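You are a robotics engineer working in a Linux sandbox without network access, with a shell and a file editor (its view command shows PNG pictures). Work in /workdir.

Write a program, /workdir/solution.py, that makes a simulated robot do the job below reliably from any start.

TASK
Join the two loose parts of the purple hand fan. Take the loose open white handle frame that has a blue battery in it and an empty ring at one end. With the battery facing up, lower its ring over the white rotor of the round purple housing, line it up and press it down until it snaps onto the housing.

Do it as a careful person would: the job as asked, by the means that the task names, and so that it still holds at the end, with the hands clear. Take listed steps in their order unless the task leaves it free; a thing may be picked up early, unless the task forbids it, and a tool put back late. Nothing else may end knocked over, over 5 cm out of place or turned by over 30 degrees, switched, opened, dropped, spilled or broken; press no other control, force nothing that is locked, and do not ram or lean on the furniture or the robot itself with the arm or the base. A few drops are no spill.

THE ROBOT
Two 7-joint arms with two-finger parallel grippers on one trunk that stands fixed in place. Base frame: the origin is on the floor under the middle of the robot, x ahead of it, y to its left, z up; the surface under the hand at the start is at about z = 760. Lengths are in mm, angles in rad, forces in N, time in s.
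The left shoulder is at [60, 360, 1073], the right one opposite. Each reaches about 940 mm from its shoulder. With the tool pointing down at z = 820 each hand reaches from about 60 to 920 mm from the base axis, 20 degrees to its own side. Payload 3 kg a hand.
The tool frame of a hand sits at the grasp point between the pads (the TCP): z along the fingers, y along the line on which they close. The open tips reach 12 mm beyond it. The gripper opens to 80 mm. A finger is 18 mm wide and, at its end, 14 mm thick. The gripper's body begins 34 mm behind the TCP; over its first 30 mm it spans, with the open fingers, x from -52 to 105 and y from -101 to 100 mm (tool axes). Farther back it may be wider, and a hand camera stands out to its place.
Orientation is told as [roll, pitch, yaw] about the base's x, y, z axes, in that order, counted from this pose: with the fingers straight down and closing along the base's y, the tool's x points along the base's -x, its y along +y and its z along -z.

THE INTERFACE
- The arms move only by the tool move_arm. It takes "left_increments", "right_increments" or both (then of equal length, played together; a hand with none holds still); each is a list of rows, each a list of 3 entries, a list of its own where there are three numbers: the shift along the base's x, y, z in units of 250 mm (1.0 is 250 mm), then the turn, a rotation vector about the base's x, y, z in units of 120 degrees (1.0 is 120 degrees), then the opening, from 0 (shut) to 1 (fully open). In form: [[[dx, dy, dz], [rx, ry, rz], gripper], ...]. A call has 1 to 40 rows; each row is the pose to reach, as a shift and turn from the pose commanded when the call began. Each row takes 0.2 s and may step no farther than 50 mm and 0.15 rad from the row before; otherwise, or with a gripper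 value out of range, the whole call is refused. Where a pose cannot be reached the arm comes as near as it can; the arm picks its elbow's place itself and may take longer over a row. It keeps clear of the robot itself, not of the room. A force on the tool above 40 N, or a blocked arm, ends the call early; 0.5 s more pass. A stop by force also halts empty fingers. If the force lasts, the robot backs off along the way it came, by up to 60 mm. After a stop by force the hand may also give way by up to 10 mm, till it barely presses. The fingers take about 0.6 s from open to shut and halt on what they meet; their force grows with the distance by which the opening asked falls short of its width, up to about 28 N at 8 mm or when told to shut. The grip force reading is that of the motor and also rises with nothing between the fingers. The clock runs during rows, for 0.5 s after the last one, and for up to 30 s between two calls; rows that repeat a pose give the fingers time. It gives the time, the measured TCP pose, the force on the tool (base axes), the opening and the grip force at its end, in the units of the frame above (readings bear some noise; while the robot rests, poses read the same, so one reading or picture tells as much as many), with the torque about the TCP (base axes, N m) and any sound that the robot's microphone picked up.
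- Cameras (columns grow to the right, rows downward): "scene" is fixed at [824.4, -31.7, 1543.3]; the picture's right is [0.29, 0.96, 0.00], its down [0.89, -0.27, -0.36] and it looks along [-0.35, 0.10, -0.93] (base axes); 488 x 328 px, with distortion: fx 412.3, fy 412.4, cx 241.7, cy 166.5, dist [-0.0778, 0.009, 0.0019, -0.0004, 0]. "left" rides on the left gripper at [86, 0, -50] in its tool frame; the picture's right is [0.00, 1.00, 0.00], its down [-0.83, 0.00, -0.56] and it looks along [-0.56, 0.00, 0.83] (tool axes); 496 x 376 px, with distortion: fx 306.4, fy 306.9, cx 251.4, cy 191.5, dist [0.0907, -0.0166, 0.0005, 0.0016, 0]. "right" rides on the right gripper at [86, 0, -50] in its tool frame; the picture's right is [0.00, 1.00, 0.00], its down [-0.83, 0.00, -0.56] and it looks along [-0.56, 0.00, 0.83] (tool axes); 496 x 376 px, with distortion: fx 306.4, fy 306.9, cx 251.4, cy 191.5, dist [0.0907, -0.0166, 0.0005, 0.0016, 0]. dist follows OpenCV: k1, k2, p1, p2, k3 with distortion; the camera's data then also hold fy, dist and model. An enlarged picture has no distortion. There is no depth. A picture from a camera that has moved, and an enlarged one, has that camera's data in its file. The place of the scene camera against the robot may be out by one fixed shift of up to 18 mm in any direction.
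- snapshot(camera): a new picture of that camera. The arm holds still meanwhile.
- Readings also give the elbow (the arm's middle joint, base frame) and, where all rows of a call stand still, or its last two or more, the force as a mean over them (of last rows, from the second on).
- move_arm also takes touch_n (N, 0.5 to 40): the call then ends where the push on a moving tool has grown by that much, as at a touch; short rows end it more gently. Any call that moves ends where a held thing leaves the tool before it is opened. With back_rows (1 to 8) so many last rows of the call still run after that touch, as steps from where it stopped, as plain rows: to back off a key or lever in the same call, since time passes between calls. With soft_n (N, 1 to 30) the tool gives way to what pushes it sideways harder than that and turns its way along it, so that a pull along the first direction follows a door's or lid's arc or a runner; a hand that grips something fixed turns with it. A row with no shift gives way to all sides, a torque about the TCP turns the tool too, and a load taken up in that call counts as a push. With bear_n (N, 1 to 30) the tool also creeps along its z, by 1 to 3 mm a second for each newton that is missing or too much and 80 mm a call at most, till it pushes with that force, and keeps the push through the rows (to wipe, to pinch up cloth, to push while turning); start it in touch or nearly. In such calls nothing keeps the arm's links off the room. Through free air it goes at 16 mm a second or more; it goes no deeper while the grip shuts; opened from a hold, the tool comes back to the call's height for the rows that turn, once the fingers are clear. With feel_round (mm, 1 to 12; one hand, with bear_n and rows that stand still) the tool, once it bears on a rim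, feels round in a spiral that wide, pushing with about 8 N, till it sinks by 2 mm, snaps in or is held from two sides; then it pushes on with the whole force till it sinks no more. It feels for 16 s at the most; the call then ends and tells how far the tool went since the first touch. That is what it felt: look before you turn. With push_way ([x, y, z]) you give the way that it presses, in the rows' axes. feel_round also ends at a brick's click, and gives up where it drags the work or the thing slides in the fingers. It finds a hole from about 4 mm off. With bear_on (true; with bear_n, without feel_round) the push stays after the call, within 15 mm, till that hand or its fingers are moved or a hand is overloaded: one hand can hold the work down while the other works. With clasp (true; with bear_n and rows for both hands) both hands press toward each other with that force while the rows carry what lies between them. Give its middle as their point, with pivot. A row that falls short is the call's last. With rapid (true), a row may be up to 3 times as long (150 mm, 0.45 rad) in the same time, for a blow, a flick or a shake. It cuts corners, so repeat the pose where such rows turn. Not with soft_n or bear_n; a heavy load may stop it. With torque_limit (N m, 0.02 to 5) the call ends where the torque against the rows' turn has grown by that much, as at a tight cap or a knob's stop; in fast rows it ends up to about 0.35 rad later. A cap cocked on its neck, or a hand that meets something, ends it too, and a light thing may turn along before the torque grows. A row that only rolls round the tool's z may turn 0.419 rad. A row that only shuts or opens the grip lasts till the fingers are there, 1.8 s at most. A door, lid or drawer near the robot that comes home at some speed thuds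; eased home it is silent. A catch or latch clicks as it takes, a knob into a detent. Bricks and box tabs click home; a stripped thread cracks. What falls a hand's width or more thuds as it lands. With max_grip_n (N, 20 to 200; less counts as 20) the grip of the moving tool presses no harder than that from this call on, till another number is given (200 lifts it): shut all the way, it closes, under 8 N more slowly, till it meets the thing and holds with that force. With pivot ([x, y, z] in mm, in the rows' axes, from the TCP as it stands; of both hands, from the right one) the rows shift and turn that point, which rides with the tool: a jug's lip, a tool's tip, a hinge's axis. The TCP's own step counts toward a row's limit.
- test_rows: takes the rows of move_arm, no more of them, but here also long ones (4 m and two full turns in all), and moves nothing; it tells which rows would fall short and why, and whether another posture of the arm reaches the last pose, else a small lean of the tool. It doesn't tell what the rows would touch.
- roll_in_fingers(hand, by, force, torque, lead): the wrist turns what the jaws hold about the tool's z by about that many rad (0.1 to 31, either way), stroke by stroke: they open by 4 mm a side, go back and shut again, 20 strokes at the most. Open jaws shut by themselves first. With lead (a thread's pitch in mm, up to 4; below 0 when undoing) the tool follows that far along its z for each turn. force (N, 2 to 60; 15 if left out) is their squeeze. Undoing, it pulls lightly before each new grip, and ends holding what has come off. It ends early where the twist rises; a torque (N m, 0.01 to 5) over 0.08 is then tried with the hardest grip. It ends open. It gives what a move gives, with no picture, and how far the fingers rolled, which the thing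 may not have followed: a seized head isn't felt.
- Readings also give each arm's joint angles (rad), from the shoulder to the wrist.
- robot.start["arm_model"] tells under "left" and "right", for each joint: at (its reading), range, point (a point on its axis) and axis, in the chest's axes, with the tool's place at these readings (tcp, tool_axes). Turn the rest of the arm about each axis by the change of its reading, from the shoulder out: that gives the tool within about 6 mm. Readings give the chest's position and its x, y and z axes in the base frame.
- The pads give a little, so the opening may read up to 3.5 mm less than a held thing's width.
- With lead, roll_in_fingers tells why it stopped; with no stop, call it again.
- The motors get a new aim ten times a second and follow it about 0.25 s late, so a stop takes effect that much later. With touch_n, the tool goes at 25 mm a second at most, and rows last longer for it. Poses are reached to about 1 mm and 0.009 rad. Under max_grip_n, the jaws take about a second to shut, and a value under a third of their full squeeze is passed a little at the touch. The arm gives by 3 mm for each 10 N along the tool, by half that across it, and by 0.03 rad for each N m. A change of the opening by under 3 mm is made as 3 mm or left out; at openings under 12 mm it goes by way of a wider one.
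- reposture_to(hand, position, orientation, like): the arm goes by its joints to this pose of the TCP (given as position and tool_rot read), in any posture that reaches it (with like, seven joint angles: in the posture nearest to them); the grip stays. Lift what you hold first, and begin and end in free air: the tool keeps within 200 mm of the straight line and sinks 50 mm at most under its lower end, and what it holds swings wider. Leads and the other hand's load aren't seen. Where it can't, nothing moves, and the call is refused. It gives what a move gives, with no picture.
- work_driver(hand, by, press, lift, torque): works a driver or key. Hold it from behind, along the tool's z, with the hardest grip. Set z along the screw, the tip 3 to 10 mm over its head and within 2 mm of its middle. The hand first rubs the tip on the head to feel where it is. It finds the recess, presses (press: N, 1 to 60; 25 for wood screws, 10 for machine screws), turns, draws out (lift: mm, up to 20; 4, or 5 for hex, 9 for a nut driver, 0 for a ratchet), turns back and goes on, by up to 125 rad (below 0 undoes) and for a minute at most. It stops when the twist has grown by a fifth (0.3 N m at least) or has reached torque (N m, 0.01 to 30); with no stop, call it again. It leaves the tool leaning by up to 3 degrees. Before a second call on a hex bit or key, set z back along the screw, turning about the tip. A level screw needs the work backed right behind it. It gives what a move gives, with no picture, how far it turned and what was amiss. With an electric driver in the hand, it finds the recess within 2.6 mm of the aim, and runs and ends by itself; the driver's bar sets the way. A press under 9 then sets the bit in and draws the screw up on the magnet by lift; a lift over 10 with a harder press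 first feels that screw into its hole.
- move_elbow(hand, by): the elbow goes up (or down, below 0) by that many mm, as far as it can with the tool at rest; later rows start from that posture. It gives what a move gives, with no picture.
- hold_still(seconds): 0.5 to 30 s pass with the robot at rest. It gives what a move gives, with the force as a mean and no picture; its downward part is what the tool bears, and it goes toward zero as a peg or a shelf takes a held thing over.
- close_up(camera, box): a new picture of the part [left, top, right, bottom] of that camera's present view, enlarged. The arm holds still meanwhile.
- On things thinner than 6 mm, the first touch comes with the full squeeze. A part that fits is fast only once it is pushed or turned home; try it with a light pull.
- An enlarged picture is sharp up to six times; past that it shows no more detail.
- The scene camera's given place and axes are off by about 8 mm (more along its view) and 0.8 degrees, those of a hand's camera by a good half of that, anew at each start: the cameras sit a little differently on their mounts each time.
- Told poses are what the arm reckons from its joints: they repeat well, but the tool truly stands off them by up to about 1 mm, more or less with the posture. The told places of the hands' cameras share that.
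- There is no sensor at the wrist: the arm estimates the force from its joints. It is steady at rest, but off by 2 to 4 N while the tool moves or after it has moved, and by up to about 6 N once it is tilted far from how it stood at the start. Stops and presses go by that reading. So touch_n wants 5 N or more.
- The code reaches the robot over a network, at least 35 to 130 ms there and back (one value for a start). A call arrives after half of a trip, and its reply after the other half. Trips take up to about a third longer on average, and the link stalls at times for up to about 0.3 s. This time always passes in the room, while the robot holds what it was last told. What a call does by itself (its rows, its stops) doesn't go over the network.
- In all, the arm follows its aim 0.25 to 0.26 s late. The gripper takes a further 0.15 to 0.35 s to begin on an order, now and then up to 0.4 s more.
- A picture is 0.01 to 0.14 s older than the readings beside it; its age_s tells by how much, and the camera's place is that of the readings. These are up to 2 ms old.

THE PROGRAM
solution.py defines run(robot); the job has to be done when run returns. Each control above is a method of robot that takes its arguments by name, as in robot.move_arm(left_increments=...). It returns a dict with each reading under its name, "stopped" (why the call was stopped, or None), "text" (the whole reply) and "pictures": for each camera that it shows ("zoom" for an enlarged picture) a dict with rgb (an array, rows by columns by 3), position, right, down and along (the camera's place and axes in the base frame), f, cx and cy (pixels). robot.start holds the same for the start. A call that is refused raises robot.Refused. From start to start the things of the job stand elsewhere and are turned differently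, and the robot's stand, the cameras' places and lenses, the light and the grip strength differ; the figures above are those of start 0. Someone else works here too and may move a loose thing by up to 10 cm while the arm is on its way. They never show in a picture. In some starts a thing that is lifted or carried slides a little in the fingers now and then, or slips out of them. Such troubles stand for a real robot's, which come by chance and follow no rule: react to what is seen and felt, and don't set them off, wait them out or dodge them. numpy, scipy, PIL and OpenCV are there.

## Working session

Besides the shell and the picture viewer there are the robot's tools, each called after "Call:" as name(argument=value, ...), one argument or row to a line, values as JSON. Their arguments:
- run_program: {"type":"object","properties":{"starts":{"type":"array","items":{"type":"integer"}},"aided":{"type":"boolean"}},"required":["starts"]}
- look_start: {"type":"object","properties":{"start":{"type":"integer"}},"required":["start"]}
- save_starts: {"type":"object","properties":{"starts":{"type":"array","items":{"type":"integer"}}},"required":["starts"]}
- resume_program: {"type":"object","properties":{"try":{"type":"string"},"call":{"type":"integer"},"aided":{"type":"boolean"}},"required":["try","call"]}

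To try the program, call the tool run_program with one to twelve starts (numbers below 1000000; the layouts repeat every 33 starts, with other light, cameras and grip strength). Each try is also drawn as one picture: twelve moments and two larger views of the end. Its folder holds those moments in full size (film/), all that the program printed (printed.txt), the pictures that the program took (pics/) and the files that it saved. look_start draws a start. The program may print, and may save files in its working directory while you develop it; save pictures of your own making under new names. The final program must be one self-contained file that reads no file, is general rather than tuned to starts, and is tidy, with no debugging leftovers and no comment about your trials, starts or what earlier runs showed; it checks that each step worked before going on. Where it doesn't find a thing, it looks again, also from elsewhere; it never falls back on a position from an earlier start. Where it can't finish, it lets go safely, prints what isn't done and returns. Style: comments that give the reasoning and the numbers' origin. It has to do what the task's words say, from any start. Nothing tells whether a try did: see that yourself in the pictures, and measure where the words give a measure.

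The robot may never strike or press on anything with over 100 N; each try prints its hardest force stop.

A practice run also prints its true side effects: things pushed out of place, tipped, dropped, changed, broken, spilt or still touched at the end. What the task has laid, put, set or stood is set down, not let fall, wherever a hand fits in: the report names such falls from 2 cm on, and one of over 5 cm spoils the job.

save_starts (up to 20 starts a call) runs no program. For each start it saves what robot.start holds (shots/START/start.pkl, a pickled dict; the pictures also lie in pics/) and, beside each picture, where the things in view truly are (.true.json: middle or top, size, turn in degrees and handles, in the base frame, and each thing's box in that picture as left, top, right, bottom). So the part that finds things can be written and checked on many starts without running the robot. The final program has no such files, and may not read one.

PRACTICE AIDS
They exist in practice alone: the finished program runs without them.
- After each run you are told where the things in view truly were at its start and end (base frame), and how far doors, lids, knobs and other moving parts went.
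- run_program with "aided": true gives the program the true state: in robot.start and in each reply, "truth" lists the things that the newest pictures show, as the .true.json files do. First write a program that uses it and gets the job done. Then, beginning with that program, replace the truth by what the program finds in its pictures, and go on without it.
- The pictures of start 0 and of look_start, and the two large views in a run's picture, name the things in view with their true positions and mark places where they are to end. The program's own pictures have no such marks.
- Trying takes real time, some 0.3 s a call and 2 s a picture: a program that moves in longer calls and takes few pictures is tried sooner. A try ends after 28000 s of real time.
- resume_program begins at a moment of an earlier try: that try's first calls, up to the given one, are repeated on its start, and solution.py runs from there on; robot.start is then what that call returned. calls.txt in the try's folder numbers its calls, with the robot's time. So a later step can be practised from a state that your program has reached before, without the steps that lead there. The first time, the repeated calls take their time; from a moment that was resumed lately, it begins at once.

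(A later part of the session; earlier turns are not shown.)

View /workdir/dev/end_039.png

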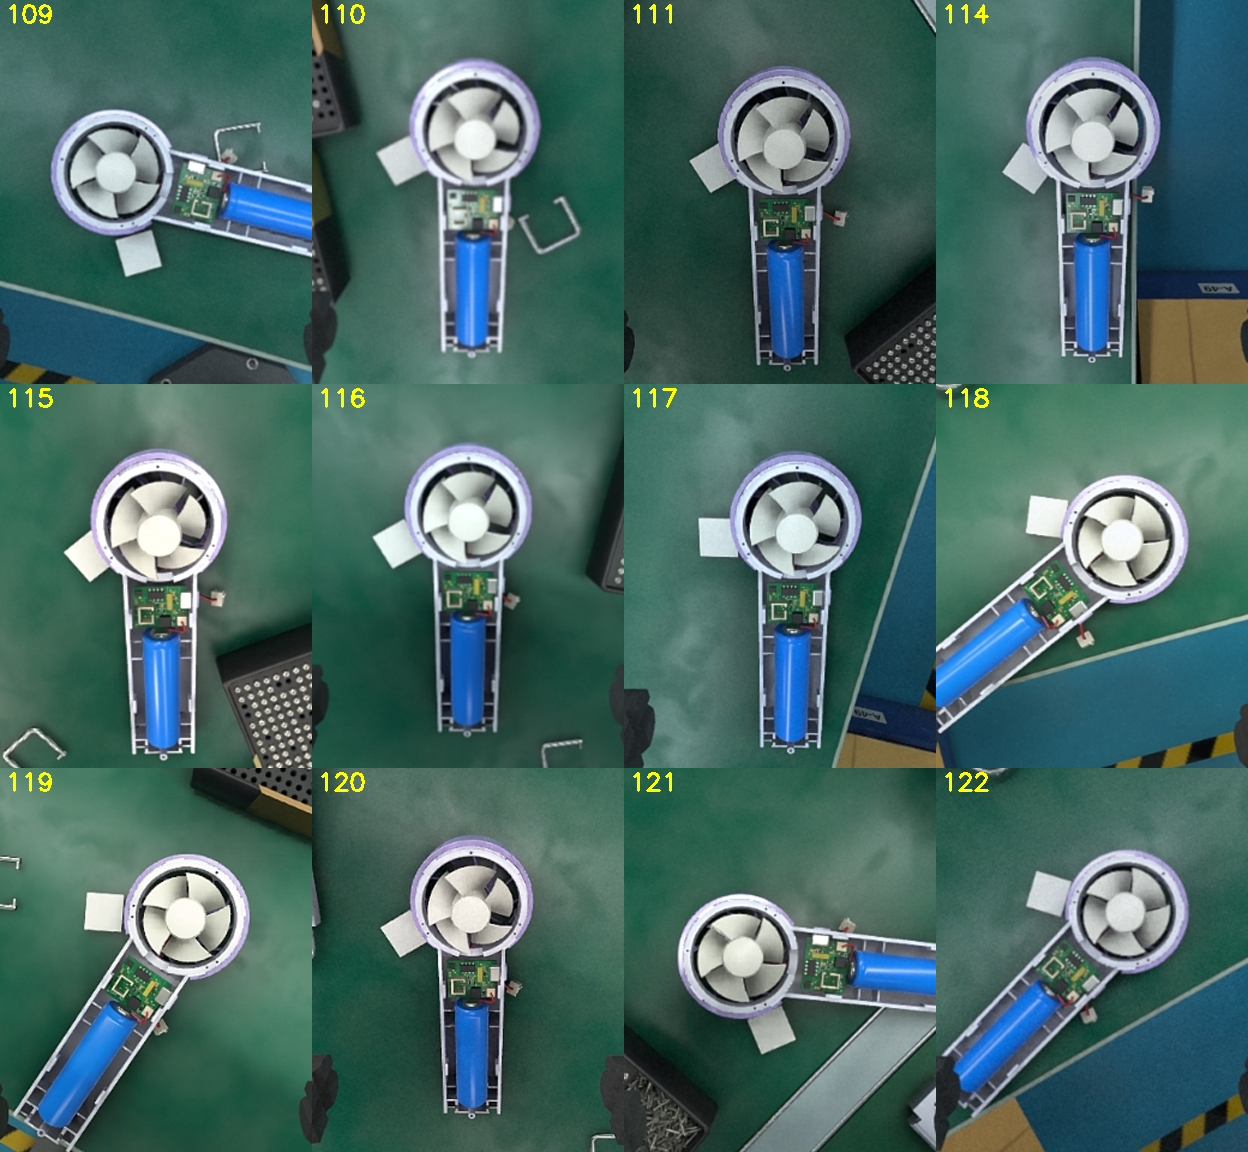

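Call:
run_program(
  starts=[123,157,158,126,127,128,129,163,131,145,146],
)

```text
start 123: the program ran to its end; ended at 219 s after 102 calls; force stops 0; side effects: none; picture: runs/040_start123/film.png
truly, at the start (base frame, mm): motor housing middle [805.0, -283.0, 773.0], turned -124.0 degrees; direction slide middle [428.0, -522.0, 799.0], slid to 0.0 (shut 0.0, open 6.0); driver lever middle [484.0, -550.0, 802.0], turned to -0.0 degrees (shut 0.0, open 7.0); electric screwdriver middle [475.0, -546.0, 778.0], turned -116.0 degrees; square hanging loop middle [664.0, -262.0, 761.0], turned 159.0 degrees; screw tray middle [705.0, -443.0, 773.0], turned -129.0 degrees; driver bit middle [574.0, -595.0, 778.0], turned to 0.0 degrees (shut 0.0, open 360.0); motor plug middle [745.0, -271.0, 763.0], turned -136.0 degrees; motor lead middle [767.0, -266.0, 775.0]; screw tray middle [780.0, -396.0, 773.0], turned -131.0 degrees; battery cell middle [803.0, 3.0, 772.0], turned -135.0 degrees; fan rotor middle [805.0, -283.0, 793.0], turned to 0.0 degrees (shut 0.0, open 360.0); rear shell middle [334.0, -650.0, 793.0], turned -131.0 degrees; handle frame middle [828.0, -22.0, 771.0], turned -135.0 degrees; fan button middle [826.0, -44.0, 768.0], slid to -0.0 (shut 0.0, open 1.0); cooling plate middle [808.0, -237.0, 762.0], turned 170.0 degrees
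truly, at the end (base frame, mm): motor housing middle [804.0, -283.0, 776.0], turned -128.0 degrees; driver lever middle [484.0, -550.0, 802.0], turned to -0.0 degrees (shut 0.0, open 7.0); driver bit middle [574.0, -595.0, 778.0], turned to 0.0 degrees (shut 0.0, open 360.0); small screw middle [567.0, -507.0, 761.0], turned -166.0 degrees; electric screwdriver middle [475.0, -546.0, 778.0], turned -116.0 degrees; small screw middle [574.0, -499.0, 761.0], turned -6.0 degrees; small screw middle [550.0, -507.0, 761.0], turned -162.0 degrees; small screw middle [563.0, -498.0, 761.0], turned 150.0 degrees; small screw middle [573.0, -494.0, 761.0], turned 142.0 degrees; small screw middle [553.0, -497.0, 761.0], turned 115.0 degrees; small screw middle [559.0, -488.0, 761.0], turned 50.0 degrees; small screw middle [566.0, -487.0, 761.0], turned 71.0 degrees; small screw middle [540.0, -494.0, 761.0], turned 36.0 degrees; small screw middle [553.0, -486.0, 761.0], turned -118.0 degrees; small screw middle [560.0, -479.0, 761.0], turned -123.0 degrees; small screw middle [565.0, -477.0, 761.0], turned -109.0 degrees
truly, parts that move: direction slide slides from 0 (shut) to 6 (open) mm: 0 at the start, 0 to 0 on the way, 0 at the end; driver lever turns from 0 (shut) to 7 (open) degrees: -0 at the start, -0 to -0 on the way, -0 at the end; driver bit turns from 0 (shut) to 360 (open) degrees: 0 at the start, 0 to 0 on the way, 0 at the end; fan rotor turns from 0 (shut) to 360 (open) degrees: 0 at the start, -0.1 to 1.7 on the way, 1.6 at the end; fan button slides from 0 (shut) to 1 (open) mm: -0 at the start, -0 to -0 on the way, -0 at the end; fan rotor turns from 0 (shut) to 360 (open) degrees: 0 at the start, -0.1 to 0 on the way, -0.1 at the end; fan rotor turns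 from 0 (shut) to 360 (open) degrees: -0 at the start, -0 to -0 on the way, -0 at the end; vane wheel turns from 0 (shut) to 360 (open) degrees: 0 at the start, 0 to 0 on the way, 0 at the end
Trouble: the right arm was stopped: stopped in row 10 (right hand): the held thing left the tool; the commanded pose is now the measured one.
The frame is snapped onto the housing.

start 157: the program ran to its end; ended at 129 s after 67 calls; force stops 0; side effects: none; picture: runs/040_start157/film.png
truly, at the start (base frame, mm): motor housing middle [844.0, -304.0, 773.0], turned -38.0 degrees; rear shell middle [263.0, -650.0, 793.0], turned -131.0 degrees; fan rotor middle [301.0, -683.0, 796.0], turned to -0.0 degrees (shut 0.0, open 360.0); rear shell middle [190.0, -709.0, 793.0], turned -138.0 degrees; fan rotor middle [223.0, -746.0, 796.0], turned to -0.0 degrees (shut 0.0, open 360.0); fan button middle [263.0, -673.0, 780.0], slid to -0.0 (shut 0.0, open 1.0); hand fan middle [303.0, -685.0, 776.0], turned -131.0 degrees; handle frame middle [263.0, -650.0, 781.0], turned -131.0 degrees; hand fan middle [225.0, -748.0, 776.0], turned -138.0 degrees; handle frame middle [190.0, -709.0, 781.0], turned -138.0 degrees; driver lever middle [413.0, -550.0, 802.0], turned to -0.0 degrees (shut 0.0, open 7.0); direction slide middle [358.0, -522.0, 799.0], slid to 0.0 (shut 0.0, open 6.0); air speed tester middle [456.0, -821.0, 778.0], turned -135.0 degrees; electric screwdriver middle [405.0, -546.0, 778.0], turned -116.0 degrees; driver bit middle [503.0, -595.0, 778.0], turned to 0.0 degrees (shut 0.0, open 360.0); vane wheel middle [525.0, -836.0, 783.0], turned to 0.0 degrees (shut 0.0, open 360.0)
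truly, at the end (base frame, mm): motor housing middle [844.0, -290.0, 776.0], turned -8.0 degrees; driver bit middle [503.0, -595.0, 778.0], turned to 0.0 degrees (shut 0.0, open 360.0); small screw middle [521.0, -524.0, 761.0], turned -149.0 degrees; small screw middle [521.0, -517.0, 761.0], turned 141.0 degrees; small screw middle [526.0, -507.0, 761.0], turned -124.0 degrees; small screw middle [519.0, -503.0, 761.0], turned 91.0 degrees; screw tray middle [634.0, -443.0, 773.0], turned -129.0 degrees; electric screwdriver middle [405.0, -546.0, 778.0], turned -116.0 degrees; screw tray middle [709.0, -396.0, 773.0], turned -131.0 degrees; air speed tester middle [456.0, -821.0, 778.0], turned -135.0 degrees; rear shell middle [698.0, 587.0, 663.0], turned 135.0 degrees; rear shell middle [676.0, 635.0, 663.0], turned -45.0 degrees; square hanging loop middle [593.0, -262.0, 761.0], turned 159.0 degrees; battery cell middle [834.0, -377.0, 777.0], turned -7.0 degrees; rear shell middle [772.0, 516.0, 663.0], turned 135.0 degrees; rear shell middle [748.0, 563.0, 663.0], turned -45.0 degrees
truly, parts that move: fan rotor turns from 0 (shut) to 360 (open) degrees: -0 at the start, -0 to -0 on the way, -0 at the end; fan rotor turns from 0 (shut) to 360 (open) degrees: -0 at the start, -0 to -0 on the way, -0 at the end; fan button slides from 0 (shut) to 1 (open) mm: -0 at the start, -0 to -0 on the way, -0 at the end; driver lever turns from 0 (shut) to 7 (open) degrees: -0 at the start, -0 to -0 on the way, -0 at the end; direction slide slides from 0 (shut) to 6 (open) mm: 0 at the start, 0 to 0 on the way, 0 at the end; driver bit turns from 0 (shut) to 360 (open) degrees: 0 at the start, 0 to 0 on the way, 0 at the end; vane wheel turns from 0 (shut) to 360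 (open) degrees: 0 at the start, 0 to 0 on the way, 0 at the end; fan rotor turns from 0 (shut) to 360 (open) degrees: 0 at the start, 0 to 0 on the way, -0 at the end
The frame is snapped onto the housing.

start 158: the program ran to its end; ended at 194 s after 82 calls; force stops 0; side effects: none; picture: runs/040_start158/film.png
truly, at the start (base frame, mm): motor housing middle [851.0, -253.0, 773.0], turned 82.0 degrees; battery cell middle [768.0, 38.0, 772.0], turned -135.0 degrees; handle frame middle [793.0, 14.0, 771.0], turned -135.0 degrees; square hanging loop middle [629.0, -226.0, 761.0], turned 159.0 degrees; electric screwdriver middle [440.0, -510.0, 778.0], turned -116.0 degrees; screw tray middle [670.0, -408.0, 773.0], turned -129.0 degrees; round hanging loop middle [835.0, -112.0, 769.0], turned -115.0 degrees; screw tray middle [745.0, -360.0, 773.0], turned -131.0 degrees; long carton flap middle [699.0, 371.0, 648.0], turned to 215.6 degrees (shut 0.0, open 180.0); outer carton flap middle [707.0, 369.0, 622.0], turned to 213.6 degrees (shut 0.0, open 180.0); fan rotor middle [851.0, -253.0, 793.0], turned to 0.0 degrees (shut 0.0, open 360.0); handle frame middle [914.0, -149.0, 781.0], turned -115.0 degrees
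truly, at the end (base frame, mm): motor housing middle [839.0, -218.0, 776.0], turned 83.0 degrees; driver bit middle [539.0, -559.0, 778.0], turned to 0.0 degrees (shut 0.0, open 360.0); small screw middle [556.0, -489.0, 761.0], turned -149.0 degrees; small screw middle [556.0, -482.0, 761.0], turned 141.0 degrees; small screw middle [562.0, -472.0, 761.0], turned -124.0 degrees; small screw middle [554.0, -468.0, 761.0], turned 91.0 degrees; small screw middle [545.0, -469.0, 761.0], turned 81.0 degrees; small screw middle [532.0, -471.0, 761.0], turned -166.0 degrees; small screw middle [538.0, -464.0, 761.0], turned -6.0 degrees; small screw middle [552.0, -456.0, 761.0], turned -94.0 degrees; small screw middle [544.0, -457.0, 761.0], turned -67.0 degrees; small screw middle [537.0, -458.0, 761.0], turned 142.0 degrees; small screw middle [536.0, -452.0, 761.0], turned 28.0 degrees; electric screwdriver middle [440.0, -510.0, 778.0], turned -116.0 degrees; screw tray middle [670.0, -408.0, 773.0], turned -129.0 degrees; air speed tester middle [492.0, -786.0, 778.0], turned -135.0 degrees
truly, parts that move: long carton flap turns from 0 (shut) to 180 (open) degrees: 215.6 at the start, 215.6 to 215.6 on the way, 215.6 at the end; outer carton flap turns from 0 (shut) to 180 (open) degrees: 213.6 at the start, 213.6 to 213.6 on the way, 213.6 at the end; fan rotor turns from 0 (shut) to 360 (open) degrees: 0 at the start, -0.2 to 0 on the way, -0.2 at the end; fan rotor turns from 0 (shut) to 360 (open) degrees: 0 at the start, 0 to 0 on the way, 0 at the end; fan rotor turns from 0 (shut) to 360 (open) degrees: -0 at the start, -0 to -0 on the way, -0 at the end; fan button slides from 0 (shut) to 1 (open) mm: -0 at the start, -0 to -0 on the way, -0 at the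 end; fan rotor turns from 0 (shut) to 360 (open) degrees: 0 at the start, -0.2 to 0 on the way, -0.2 at the end; fan rotor turns from 0 (shut) to 360 (open) degrees: 0 at the start, 0 to 0 on the way, 0 at the end
The frame is snapped onto the housing.

start 126: the program ran to its end; ended at 135 s after 61 calls; force stops 0; side effects: none; picture: runs/040_start126/film.png
truly, at the start (base frame, mm): motor housing middle [716.0, -221.0, 773.0], turned -128.0 degrees; motor plug middle [657.0, -206.0, 763.0], turned -140.0 degrees; motor lead middle [680.0, -202.0, 775.0]; fan rotor middle [716.0, -221.0, 793.0], turned to 0.0 degrees (shut 0.0, open 360.0); square hanging loop middle [664.0, -191.0, 761.0], turned 159.0 degrees; driver lever middle [484.0, -479.0, 802.0], turned to -0.0 degrees (shut 0.0, open 7.0); electric screwdriver middle [475.0, -475.0, 778.0], turned -116.0 degrees; battery cell middle [803.0, 74.0, 772.0], turned -135.0 degrees; cooling plate middle [722.0, -176.0, 762.0], turned 166.0 degrees; screw tray middle [705.0, -373.0, 773.0], turned -129.0 degrees; handle frame middle [828.0, 49.0, 771.0], turned -135.0 degrees; driver bit middle [574.0, -524.0, 778.0], turned to 0.0 degrees (shut 0.0, open 360.0); screw tray middle [780.0, -325.0, 773.0], turned -131.0 degrees
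truly, at the end (base frame, mm): motor housing middle [716.0, -221.0, 776.0], turned -129.0 degrees; driver bit middle [574.0, -524.0, 778.0], turned to 0.0 degrees (shut 0.0, open 360.0); driver lever middle [484.0, -479.0, 802.0], turned to -0.0 degrees (shut 0.0, open 7.0); electric screwdriver middle [475.0, -475.0, 778.0], turned -116.0 degrees; small screw middle [591.0, -453.0, 761.0], turned -149.0 degrees; small screw middle [591.0, -447.0, 761.0], turned 141.0 degrees; small screw middle [597.0, -437.0, 761.0], turned -124.0 degrees; small screw middle [567.0, -436.0, 761.0], turned -166.0 degrees; small screw middle [559.0, -437.0, 761.0], turned 126.0 degrees; small screw middle [550.0, -436.0, 761.0], turned -162.0 degrees; small screw middle [581.0, -433.0, 761.0], turned 81.0 degrees; small screw middle [590.0, -432.0, 761.0], turned 91.0 degrees; small screw middle [561.0, -430.0, 761.0], turned -26.0 degrees; small screw middle [574.0, -428.0, 761.0], turned -6.0 degrees; small screw middle [563.0, -427.0, 761.0], turned 150.0 degrees; small screw middle [553.0, -427.0, 761.0], turned 115.0 degrees
truly, parts that move: fan rotor turns from 0 (shut) to 360 (open) degrees: 0 at the start, -0.1 to 0 on the way, -0.1 at the end; driver lever turns from 0 (shut) to 7 (open) degrees: -0 at the start, -0 to -0 on the way, -0 at the end; driver bit turns from 0 (shut) to 360 (open) degrees: 0 at the start, 0 to 0 on the way, 0 at the end; long carton flap turns from 0 (shut) to 180 (open) degrees: 215.6 at the start, 215.6 to 215.6 on the way, 215.6 at the end; fan rotor turns from 0 (shut) to 360 (open) degrees: 0 at the start, 0 to 0 on the way, 0 at the end; fan rotor turns from 0 (shut) to 360 (open) degrees: -0 at the start, -0 to -0 on the way, -0 at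 the end; fan button slides from 0 (shut) to 1 (open) mm: -0 at the start, -0 to -0 on the way, -0 at the end; vane wheel turns from 0 (shut) to 360 (open) degrees: 0 at the start, 0 to 0 on the way, 0 at the end
The frame is snapped onto the housing.

start 127: the program ran to its end; ended at 165 s after 83 calls; force stops 0; side effects: none; picture: runs/040_start127/film.png
truly, at the start (base frame, mm): motor housing middle [714.0, -181.0, 773.0], turned 145.0 degrees; driver lever middle [484.0, -550.0, 802.0], turned to -0.0 degrees (shut 0.0, open 7.0); square hanging loop middle [664.0, -262.0, 761.0], turned 159.0 degrees; electric screwdriver middle [475.0, -546.0, 778.0], turned -116.0 degrees; screw tray middle [705.0, -443.0, 773.0], turned -129.0 degrees; fan rotor middle [714.0, -181.0, 793.0], turned to 0.0 degrees (shut 0.0, open 360.0); driver bit middle [574.0, -595.0, 778.0], turned to 0.0 degrees (shut 0.0, open 360.0); battery cell middle [803.0, 3.0, 772.0], turned -135.0 degrees; screw tray middle [780.0, -396.0, 773.0], turned -131.0 degrees; motor lead middle [731.0, -144.0, 775.0]; cooling plate middle [760.0, -184.0, 762.0], turned 79.0 degrees; handle frame middle [828.0, -22.0, 771.0], turned -135.0 degrees; long carton flap middle [734.0, 336.0, 648.0], turned to 215.6 degrees (shut 0.0, open 180.0); motor plug middle [726.0, -121.0, 763.0], turned 133.0 degrees; fan button middle [826.0, -44.0, 768.0], slid to -0.0 (shut 0.0, open 1.0); outer carton flap middle [742.0, 333.0, 622.0], turned to 213.6 degrees (shut 0.0, open 180.0)
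truly, at the end (base frame, mm): motor housing middle [715.0, -180.0, 776.0], turned 145.0 degrees; driver lever middle [484.0, -550.0, 802.0], turned to -0.0 degrees (shut 0.0, open 7.0); driver bit middle [574.0, -595.0, 778.0], turned to 0.0 degrees (shut 0.0, open 360.0); small screw middle [591.0, -524.0, 761.0], turned -149.0 degrees; small screw middle [567.0, -507.0, 761.0], turned -166.0 degrees; electric screwdriver middle [475.0, -546.0, 778.0], turned -116.0 degrees; small screw middle [559.0, -507.0, 761.0], turned 126.0 degrees; small screw middle [581.0, -504.0, 761.0], turned 81.0 degrees; small screw middle [550.0, -507.0, 761.0], turned -162.0 degrees; small screw middle [574.0, -499.0, 761.0], turned -6.0 degrees; small screw middle [563.0, -498.0, 761.0], turned 150.0 degrees; small screw middle [573.0, -494.0, 761.0], turned 142.0 degrees; small screw middle [562.0, -494.0, 761.0], turned -23.0 degrees; small screw middle [553.0, -497.0, 761.0], turned 115.0 degrees; small screw middle [588.0, -492.0, 761.0], turned -94.0 degrees; small screw middle [571.0, -487.0, 761.0], turned 28.0 degrees
truly, parts that move: driver lever turns from 0 (shut) to 7 (open) degrees: -0 at the start, -0 to -0 on the way, -0 at the end; fan rotor turns from 0 (shut) to 360 (open) degrees: 0 at the start, -0.5 to 0 on the way, -0.5 at the end; driver bit turns from 0 (shut) to 360 (open) degrees: 0 at the start, 0 to 0 on the way, 0 at the end; long carton flap turns from 0 (shut) to 180 (open) degrees: 215.6 at the start, 215.6 to 215.6 on the way, 215.6 at the end; fan button slides from 0 (shut) to 1 (open) mm: -0 at the start, -0 to -0 on the way, -0 at the end; outer carton flap turns from 0 (shut) to 180 (open) degrees: 213.6 at the start, 213.6 to 213.6 on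 the way, 213.6 at the end; fan rotor turns from 0 (shut) to 360 (open) degrees: 0 at the start, 0 to 0 on the way, -0 at the end; fan rotor turns from 0 (shut) to 360 (open) degrees: -0 at the start, -0 to -0 on the way, -0 at the end
Trouble: the left arm was stopped: stopped in row 4 (left hand): the held thing left the tool; the commanded pose is now the measured one.
The frame is snapped onto the housing.

start 128: the program ran to its end; ended at 140 s after 67 calls; force stops 0; side effects: none; picture: runs/040_start128/film.png
truly, at the start (base frame, mm): motor housing middle [644.0, -134.0, 773.0], turned 166.0 degrees; square hanging loop middle [593.0, -262.0, 761.0], turned 159.0 degrees; fan rotor middle [644.0, -134.0, 793.0], turned to 0.0 degrees (shut 0.0, open 360.0); screw tray middle [709.0, -396.0, 773.0], turned -131.0 degrees; screw tray middle [634.0, -443.0, 773.0], turned -129.0 degrees; motor lead middle [646.0, -93.0, 775.0]; cooling plate middle [687.0, -121.0, 762.0], turned 100.0 degrees; motor plug middle [633.0, -74.0, 763.0], turned 154.0 degrees; round hanging loop middle [800.0, -147.0, 769.0], turned -115.0 degrees; rear shell middle [879.0, -185.0, 793.0], turned -115.0 degrees; handle frame middle [879.0, -185.0, 781.0], turned -115.0 degrees; fan button middle [755.0, -44.0, 768.0], slid to -0.0 (shut 0.0, open 1.0); battery cell middle [733.0, 3.0, 772.0], turned -135.0 degrees; fan rotor middle [924.0, -206.0, 796.0], turned to -0.0 degrees (shut 0.0, open 360.0); handle frame middle [757.0, -22.0, 771.0], turned -135.0 degrees; hand fan middle [927.0, -207.0, 776.0], turned -115.0 degrees
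truly, at the end (base frame, mm): motor housing middle [645.0, -126.0, 776.0], turned 149.0 degrees; driver bit middle [504.0, -595.0, 778.0], turned to 0.0 degrees (shut 0.0, open 360.0); small screw middle [521.0, -524.0, 761.0], turned -149.0 degrees; small screw middle [521.0, -517.0, 761.0], turned 141.0 degrees; small screw middle [526.0, -507.0, 761.0], turned -124.0 degrees; small screw middle [519.0, -503.0, 761.0], turned 91.0 degrees; screw tray middle [634.0, -443.0, 773.0], turned -129.0 degrees; electric screwdriver middle [405.0, -546.0, 778.0], turned -116.0 degrees; screw tray middle [709.0, -396.0, 773.0], turned -131.0 degrees; air speed tester middle [457.0, -821.0, 778.0], turned -135.0 degrees; square hanging loop middle [593.0, -262.0, 761.0], turned 159.0 degrees; long carton flap middle [664.0, 336.0, 648.0], turned to 215.6 degrees (shut 0.0, open 180.0)
truly, parts that move: fan rotor turns from 0 (shut) to 360 (open) degrees: 0 at the start, 0 to 0 on the way, 0 at the end; fan button slides from 0 (shut) to 1 (open) mm: -0 at the start, -0 to -0 on the way, -0 at the end; fan rotor turns from 0 (shut) to 360 (open) degrees: -0 at the start, -0 to -0 on the way, -0 at the end; fan rotor turns from 0 (shut) to 360 (open) degrees: 0 at the start, -0.7 to 0 on the way, -0.7 at the end; long carton flap turns from 0 (shut) to 180 (open) degrees: 215.6 at the start, 215.6 to 215.6 on the way, 215.6 at the end; fan rotor turns from 0 (shut) to 360 (open) degrees: -0 at the start, -0 to -0 on the way, -0 at the end; fan rotor turns from 0 (shut) to 360 (open) degrees: 0 at the start, 0 to 0 on the way, 0 at the end; fan rotor turns from 0 (shut) to 360 (open) degrees: -0.6 at the start, -0.6 to -0.6 on the way, -0.6 at the end
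The frame is snapped onto the housing.

start 129: the program ran to its end; ended at 146 s after 63 calls; force stops 0; side effects: none; picture: runs/040_start129/film.png
truly, at the start (base frame, mm): motor housing middle [766.0, -110.0, 773.0], turned -56.0 degrees; small screw middle [585.0, -414.0, 761.0], turned 16.0 degrees; square hanging loop middle [699.0, -226.0, 761.0], turned 159.0 degrees; small screw middle [600.0, -442.0, 761.0], turned -109.0 degrees; small screw middle [596.0, -444.0, 761.0], turned -123.0 degrees; small screw middle [601.0, -451.0, 761.0], turned 71.0 degrees; small screw middle [588.0, -451.0, 761.0], turned -118.0 degrees; small screw middle [575.0, -459.0, 761.0], turned 36.0 degrees; small screw middle [608.0, -458.0, 761.0], turned 142.0 degrees; small screw middle [589.0, -462.0, 761.0], turned 115.0 degrees; small screw middle [598.0, -463.0, 761.0], turned 150.0 degrees; small screw middle [609.0, -464.0, 761.0], turned -6.0 degrees; small screw middle [596.0, -466.0, 761.0], turned -26.0 degrees; small screw middle [586.0, -471.0, 761.0], turned -162.0 degrees; small screw middle [595.0, -472.0, 761.0], turned 126.0 degrees; small screw middle [603.0, -471.0, 761.0], turned -166.0 degrees
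truly, at the end (base frame, mm): motor housing middle [766.0, -110.0, 776.0], turned -55.0 degrees; driver lever middle [519.0, -515.0, 802.0], turned to -0.0 degrees (shut 0.0, open 7.0); driver bit middle [609.0, -559.0, 778.0], turned to 0.0 degrees (shut 0.0, open 360.0); electric screwdriver middle [511.0, -510.0, 778.0], turned -116.0 degrees; small screw middle [586.0, -471.0, 761.0], turned -162.0 degrees; small screw middle [595.0, -472.0, 761.0], turned 126.0 degrees; small screw middle [603.0, -471.0, 761.0], turned -166.0 degrees; small screw middle [596.0, -466.0, 761.0], turned -26.0 degrees; small screw middle [589.0, -462.0, 761.0], turned 115.0 degrees; small screw middle [598.0, -463.0, 761.0], turned 150.0 degrees; small screw middle [575.0, -459.0, 761.0], turned 36.0 degrees; small screw middle [609.0, -464.0, 761.0], turned -6.0 degrees; small screw middle [597.0, -458.0, 761.0], turned -23.0 degrees; small screw middle [608.0, -458.0, 761.0], turned 142.0 degrees; small screw middle [588.0, -451.0, 761.0], turned -118.0 degrees; small screw middle [594.0, -453.0, 761.0], turned 50.0 degrees
truly, parts that move: fan rotor turns from 0 (shut) to 360 (open) degrees: 0 at the start, 0 to 0 on the way, 0 at the end; fan button slides from 0 (shut) to 1 (open) mm: -0 at the start, -0 to -0 on the way, -0 at the end; fan rotor turns from 0 (shut) to 360 (open) degrees: -0 at the start, -0 to -0 on the way, -0 at the end; fan rotor turns from 0 (shut) to 360 (open) degrees: 0 at the start, -0.8 to 0.1 on the way, -0.8 at the end; long carton flap turns from 0 (shut) to 180 (open) degrees: 215.6 at the start, 215.6 to 215.6 on the way, 215.6 at the end; outer carton flap turns from 0 (shut) to 180 (open) degrees: 213.6 at the start, 213.6 to 213.6 on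 the way, 213.6 at the end; fan rotor turns from 0 (shut) to 360 (open) degrees: -0.4 at the start, -0.4 to -0.4 on the way, -0.4 at the end; fan rotor turns from 0 (shut) to 360 (open) degrees: -0.9 at the start, -0.9 to -0.9 on the way, -0.9 at the end
The frame is snapped onto the housing.

start 163: the program ran to its end; ended at 154 s after 66 calls; force stops 0; side effects: none; picture: runs/040_start163/film.png
truly, at the start (base frame, mm): motor housing middle [580.0, -165.0, 773.0], turned 59.0 degrees; fan rotor middle [580.0, -165.0, 793.0], turned to 0.0 degrees (shut 0.0, open 360.0); cooling plate middle [579.0, -211.0, 762.0], turned -7.0 degrees; motor lead middle [618.0, -180.0, 775.0]; square hanging loop middle [629.0, -226.0, 761.0], turned 159.0 degrees; small screw middle [505.0, -445.0, 761.0], turned -159.0 degrees; small screw middle [530.0, -451.0, 761.0], turned 71.0 degrees; small screw middle [504.0, -459.0, 761.0], turned 36.0 degrees; small screw middle [526.0, -466.0, 761.0], turned -26.0 degrees; driver lever middle [448.0, -514.0, 802.0], turned to -0.0 degrees (shut 0.0, open 7.0); small screw middle [515.0, -471.0, 761.0], turned -162.0 degrees; motor plug middle [640.0, -173.0, 763.0], turned 47.0 degrees; electric screwdriver middle [440.0, -510.0, 778.0], turned -116.0 degrees; screw tray middle [670.0, -408.0, 773.0], turned -129.0 degrees; driver bit middle [539.0, -559.0, 778.0], turned to 0.0 degrees (shut 0.0, open 360.0); screw tray middle [745.0, -360.0, 773.0], turned -131.0 degrees
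truly, at the end (base frame, mm): motor housing middle [582.0, -166.0, 776.0], turned 57.0 degrees; driver bit middle [539.0, -559.0, 778.0], turned to 0.0 degrees (shut 0.0, open 360.0); driver lever middle [448.0, -514.0, 802.0], turned to -0.0 degrees (shut 0.0, open 7.0); small screw middle [556.0, -489.0, 761.0], turned -149.0 degrees; small screw middle [556.0, -482.0, 761.0], turned 141.0 degrees; small screw middle [562.0, -472.0, 761.0], turned -124.0 degrees; small screw middle [554.0, -468.0, 761.0], turned 91.0 degrees; small screw middle [545.0, -469.0, 761.0], turned 81.0 degrees; small screw middle [538.0, -464.0, 761.0], turned -6.0 degrees; small screw middle [552.0, -456.0, 761.0], turned -94.0 degrees; small screw middle [544.0, -457.0, 761.0], turned -67.0 degrees; small screw middle [537.0, -458.0, 761.0], turned 142.0 degrees; electric screwdriver middle [440.0, -510.0, 778.0], turned -116.0 degrees; screw tray middle [670.0, -408.0, 773.0], turned -129.0 degrees; air speed tester middle [492.0, -786.0, 778.0], turned -135.0 degrees; vane wheel middle [560.0, -800.0, 783.0], turned to 0.0 degrees (shut 0.0, open 360.0)
truly, parts that move: fan rotor turns from 0 (shut) to 360 (open) degrees: 0 at the start, 0 to 0.1 on the way, 0.1 at the end; driver lever turns from 0 (shut) to 7 (open) degrees: -0 at the start, -0 to -0 on the way, -0 at the end; driver bit turns from 0 (shut) to 360 (open) degrees: 0 at the start, 0 to 0 on the way, 0 at the end; fan button slides from 0 (shut) to 1 (open) mm: -0 at the start, -0 to -0 on the way, -0 at the end; long carton flap turns from 0 (shut) to 180 (open) degrees: 215.6 at the start, 215.6 to 215.6 on the way, 215.6 at the end; outer carton flap turns from 0 (shut) to 180 (open) degrees: 213.6 at the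 start, 213.6 to 213.6 on the way, 213.6 at the end; vane wheel turns from 0 (shut) to 360 (open) degrees: 0 at the start, 0 to 0 on the way, 0 at the end
The frame is snapped onto the housing.

start 131: the program ran to its end; ended at 159 s after 90 calls; force stops 0; side effects: none; picture: runs/040_start131/film.png
truly, at the start (base frame, mm): motor housing middle [494.0, 279.0, 773.0], turned -18.0 degrees; battery cell middle [466.0, 520.0, 772.0], turned -90.0 degrees; direction slide middle [572.0, -117.0, 799.0], slid to 0.0 (shut 0.0, open 6.0); handle frame middle [501.0, 520.0, 771.0], turned -90.0 degrees; driver lever middle [631.0, -97.0, 802.0], turned to -0.0 degrees (shut 0.0, open 7.0); motor plug middle [500.0, 218.0, 763.0], turned -30.0 degrees; motor lead middle [489.0, 238.0, 775.0]; electric screwdriver middle [622.0, -100.0, 778.0], turned -71.0 degrees; fan rotor middle [494.0, 279.0, 793.0], turned to 0.0 degrees (shut 0.0, open 360.0); square hanging loop middle [555.0, 234.0, 761.0], turned -156.0 degrees; cooling plate middle [449.0, 269.0, 762.0], turned -84.0 degrees; screw tray middle [712.0, 135.0, 773.0], turned -84.0 degrees; driver bit middle [727.0, -65.0, 778.0], turned to 0.0 degrees (shut 0.0, open 360.0); round hanging loop middle [620.0, 461.0, 769.0], turned -70.0 degrees; screw tray middle [731.0, 222.0, 773.0], turned -86.0 degrees; handle frame middle [702.0, 491.0, 781.0], turned -70.0 degrees
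truly, at the end (base frame, mm): motor housing middle [520.0, 285.0, 776.0], turned -18.0 degrees; rear shell middle [599.0, -548.0, 779.0], turned -92.0 degrees; fan rotor middle [636.0, -470.0, 796.0], turned to 0.0 degrees (shut 0.0, open 360.0); packed fan box middle [575.0, -655.0, 799.0], turned -90.0 degrees; motor lead middle [602.0, -473.0, 787.0]; fan button middle [601.0, -489.0, 780.0], slid to -0.0 (shut 0.0, open 1.0); motor plug middle [593.0, -465.0, 784.0], turned -88.0 degrees; battery cell middle [551.0, -473.0, 777.0], turned -88.0 degrees; handle frame middle [586.0, -472.0, 781.0], turned -88.0 degrees; rear shell middle [702.0, 491.0, 793.0], turned -70.0 degrees; open hand fan middle [638.0, -470.0, 776.0], turned -88.0 degrees; round hanging loop middle [620.0, 461.0, 769.0], turned -70.0 degrees; handle frame middle [702.0, 491.0, 781.0], turned -70.0 degrees; rear shell middle [586.0, -367.0, 793.0], turned -93.0 degrees; fan rotor middle [749.0, 508.0, 796.0], turned to -0.1 degrees (shut 0.0, open 360.0); fan button middle [599.0, -385.0, 780.0], slid to -0.0 (shut 0.0, open 1.0)
truly, parts that move: direction slide slides from 0 (shut) to 6 (open) mm: 0 at the start, 0 to 0 on the way, 0 at the end; driver lever turns from 0 (shut) to 7 (open) degrees: -0 at the start, -0 to -0 on the way, -0 at the end; fan rotor turns from 0 (shut) to 360 (open) degrees: 0 at the start, -0.2 to 0 on the way, -0.1 at the end; driver bit turns from 0 (shut) to 360 (open) degrees: 0 at the start, 0 to 0 on the way, 0 at the end; fan rotor turns from 0 (shut) to 360 (open) degrees: 0 at the start, 0 to 0 on the way, 0 at the end; fan rotor turns from 0 (shut) to 360 (open) degrees: -0 at the start, -0.1 to -0 on the way, -0.1 at the end; fan button slides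 from 0 (shut) to 1 (open) mm: -0 at the start, -0 to -0 on the way, -0 at the end; fan rotor turns from 0 (shut) to 360 (open) degrees: -0 at the start, -0 to -0 on the way, -0 at the end
Trouble: the left arm was stopped: stopped in row 5 (left hand): the held thing left the tool; the commanded pose is now the measured one.
The frame is snapped onto the housing.

start 145: the program ran to its end; ended at 272 s after 116 calls; force stops 0; side effects: housing was pushed out of place; picture: runs/040_start145/film.png
truly, at the start (base frame, mm): motor housing middle [846.0, -306.0, 773.0], turned 34.0 degrees; rear shell middle [299.0, -615.0, 793.0], turned -131.0 degrees; rear shell middle [226.0, -674.0, 793.0], turned -138.0 degrees; fan rotor middle [336.0, -648.0, 796.0], turned to -0.0 degrees (shut 0.0, open 360.0); fan rotor middle [259.0, -711.0, 796.0], turned to -0.0 degrees (shut 0.0, open 360.0); fan button middle [298.0, -637.0, 780.0], slid to -0.0 (shut 0.0, open 1.0); hand fan middle [338.0, -649.0, 776.0], turned -131.0 degrees; hand fan middle [261.0, -713.0, 776.0], turned -138.0 degrees; handle frame middle [299.0, -615.0, 781.0], turned -131.0 degrees; handle frame middle [226.0, -674.0, 781.0], turned -138.0 degrees; open hand fan middle [190.0, -784.0, 776.0], turned -133.0 degrees; air speed tester middle [492.0, -786.0, 778.0], turned -135.0 degrees; handle frame middle [152.0, -748.0, 781.0], turned -133.0 degrees; direction slide middle [393.0, -487.0, 799.0], slid to 0.0 (shut 0.0, open 6.0); driver lever middle [448.0, -514.0, 802.0], turned to -0.0 degrees (shut 0.0, open 7.0); charger switch middle [253.0, -906.0, 787.0], turned to -0.0 degrees (shut 0.0, open 20.0)
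truly, at the end (base frame, mm): motor housing middle [862.0, -320.0, 776.0], turned -6.0 degrees; driver bit middle [539.0, -559.0, 778.0], turned to 0.0 degrees (shut 0.0, open 360.0); small screw middle [556.0, -489.0, 761.0], turned -149.0 degrees; small screw middle [556.0, -482.0, 761.0], turned 141.0 degrees; small screw middle [562.0, -472.0, 761.0], turned -124.0 degrees; small screw middle [554.0, -468.0, 761.0], turned 91.0 degrees; small screw middle [545.0, -469.0, 761.0], turned 81.0 degrees; small screw middle [552.0, -456.0, 761.0], turned -94.0 degrees; small screw middle [544.0, -457.0, 761.0], turned -67.0 degrees; electric screwdriver middle [440.0, -510.0, 778.0], turned -116.0 degrees; screw tray middle [670.0, -408.0, 773.0], turned -129.0 degrees; air speed tester middle [492.0, -786.0, 778.0], turned -135.0 degrees; vane wheel middle [560.0, -800.0, 783.0], turned to 0.0 degrees (shut 0.0, open 360.0); rear shell middle [299.0, -615.0, 793.0], turned -131.0 degrees; screw tray middle [745.0, -360.0, 773.0], turned -131.0 degrees; rear shell middle [734.0, 622.0, 663.0], turned 135.0 degrees
truly, parts that move: fan rotor turns from 0 (shut) to 360 (open) degrees: -0 at the start, -0 to -0 on the way, -0 at the end; fan rotor turns from 0 (shut) to 360 (open) degrees: -0 at the start, -0 to -0 on the way, -0 at the end; fan button slides from 0 (shut) to 1 (open) mm: -0 at the start, -0 to -0 on the way, -0 at the end; direction slide slides from 0 (shut) to 6 (open) mm: 0 at the start, 0 to 0 on the way, 0 at the end; driver lever turns from 0 (shut) to 7 (open) degrees: -0 at the start, -0 to -0 on the way, -0 at the end; charger switch turns from 0 (shut) to 20 (open) degrees: -0 at the start, -0 to -0 on the way, -0 at the end; fan rotor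 turns from 0 (shut) to 360 (open) degrees: 0 at the start, 0 to 0 on the way, 0 at the end; fan rotor turns from 0 (shut) to 360 (open) degrees: -0 at the start, -0 to -0 on the way, -0 at the end
Trouble: the frame cannot be brought into reach of the hand that has to set it.
The frame is snapped onto the housing.

start 146: the program ran to its end; ended at 202 s after 87 calls; force stops 0; side effects: none; picture: runs/040_start146/film.png
truly, at the start (base frame, mm): motor housing middle [853.0, -266.0, 773.0], turned -25.0 degrees; square hanging loop middle [629.0, -226.0, 761.0], turned 159.0 degrees; screw tray middle [670.0, -408.0, 773.0], turned -129.0 degrees; screw tray middle [745.0, -360.0, 773.0], turned -131.0 degrees; small screw middle [552.0, -456.0, 761.0], turned -94.0 degrees; small screw middle [554.0, -468.0, 761.0], turned 91.0 degrees; small screw middle [562.0, -472.0, 761.0], turned -124.0 degrees; cooling plate middle [807.0, -270.0, 762.0], turned -91.0 degrees; small screw middle [556.0, -482.0, 761.0], turned 141.0 degrees; small screw middle [556.0, -489.0, 761.0], turned -149.0 degrees; fan rotor middle [853.0, -266.0, 793.0], turned to 0.0 degrees (shut 0.0, open 360.0); motor lead middle [843.0, -305.0, 775.0]; motor plug middle [851.0, -327.0, 763.0], turned -37.0 degrees; driver lever middle [448.0, -514.0, 802.0], turned to -0.0 degrees (shut 0.0, open 7.0); driver bit middle [539.0, -559.0, 778.0], turned to 0.0 degrees (shut 0.0, open 360.0); screwdriver plug middle [558.0, -275.0, 660.0], turned -135.0 degrees
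truly, at the end (base frame, mm): motor housing middle [839.0, -254.0, 776.0], turned 6.0 degrees; driver bit middle [539.0, -559.0, 778.0], turned to 0.0 degrees (shut 0.0, open 360.0); driver lever middle [448.0, -514.0, 802.0], turned to -0.0 degrees (shut 0.0, open 7.0); small screw middle [556.0, -489.0, 761.0], turned -149.0 degrees; small screw middle [556.0, -482.0, 761.0], turned 141.0 degrees; small screw middle [562.0, -472.0, 761.0], turned -124.0 degrees; small screw middle [554.0, -468.0, 761.0], turned 91.0 degrees; small screw middle [545.0, -469.0, 761.0], turned 81.0 degrees; small screw middle [538.0, -464.0, 761.0], turned -6.0 degrees; small screw middle [552.0, -456.0, 761.0], turned -94.0 degrees; small screw middle [544.0, -457.0, 761.0], turned -67.0 degrees; electric screwdriver middle [440.0, -510.0, 778.0], turned -116.0 degrees; screw tray middle [670.0, -408.0, 773.0], turned -129.0 degrees; air speed tester middle [492.0, -786.0, 778.0], turned -135.0 degrees; vane wheel middle [560.0, -800.0, 783.0], turned to 0.0 degrees (shut 0.0, open 360.0); screw tray middle [745.0, -360.0, 773.0], turned -131.0 degrees
truly, parts that move: fan rotor turns from 0 (shut) to 360 (open) degrees: 0 at the start, 0 to 0.3 on the way, 0.3 at the end; driver lever turns from 0 (shut) to 7 (open) degrees: -0 at the start, -0 to -0 on the way, -0 at the end; driver bit turns from 0 (shut) to 360 (open) degrees: 0 at the start, 0 to 0 on the way, 0 at the end; fan rotor turns from 0 (shut) to 360 (open) degrees: 0 at the start, 0 to 0 on the way, 0 at the end; fan rotor turns from 0 (shut) to 360 (open) degrees: -0 at the start, -0 to -0 on the way, -0 at the end; long carton flap turns from 0 (shut) to 180 (open) degrees: 215.6 at the start, 215.6 to 215.6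 on the way, 215.6 at the end; fan button slides from 0 (shut) to 1 (open) mm: -0 at the start, -0 to -0 on the way, -0 at the end; fan rotor turns from 0 (shut) to 360 (open) degrees: 0 at the start, 0 to 0 on the way, 0 at the end
The frame is snapped onto the housing.
```

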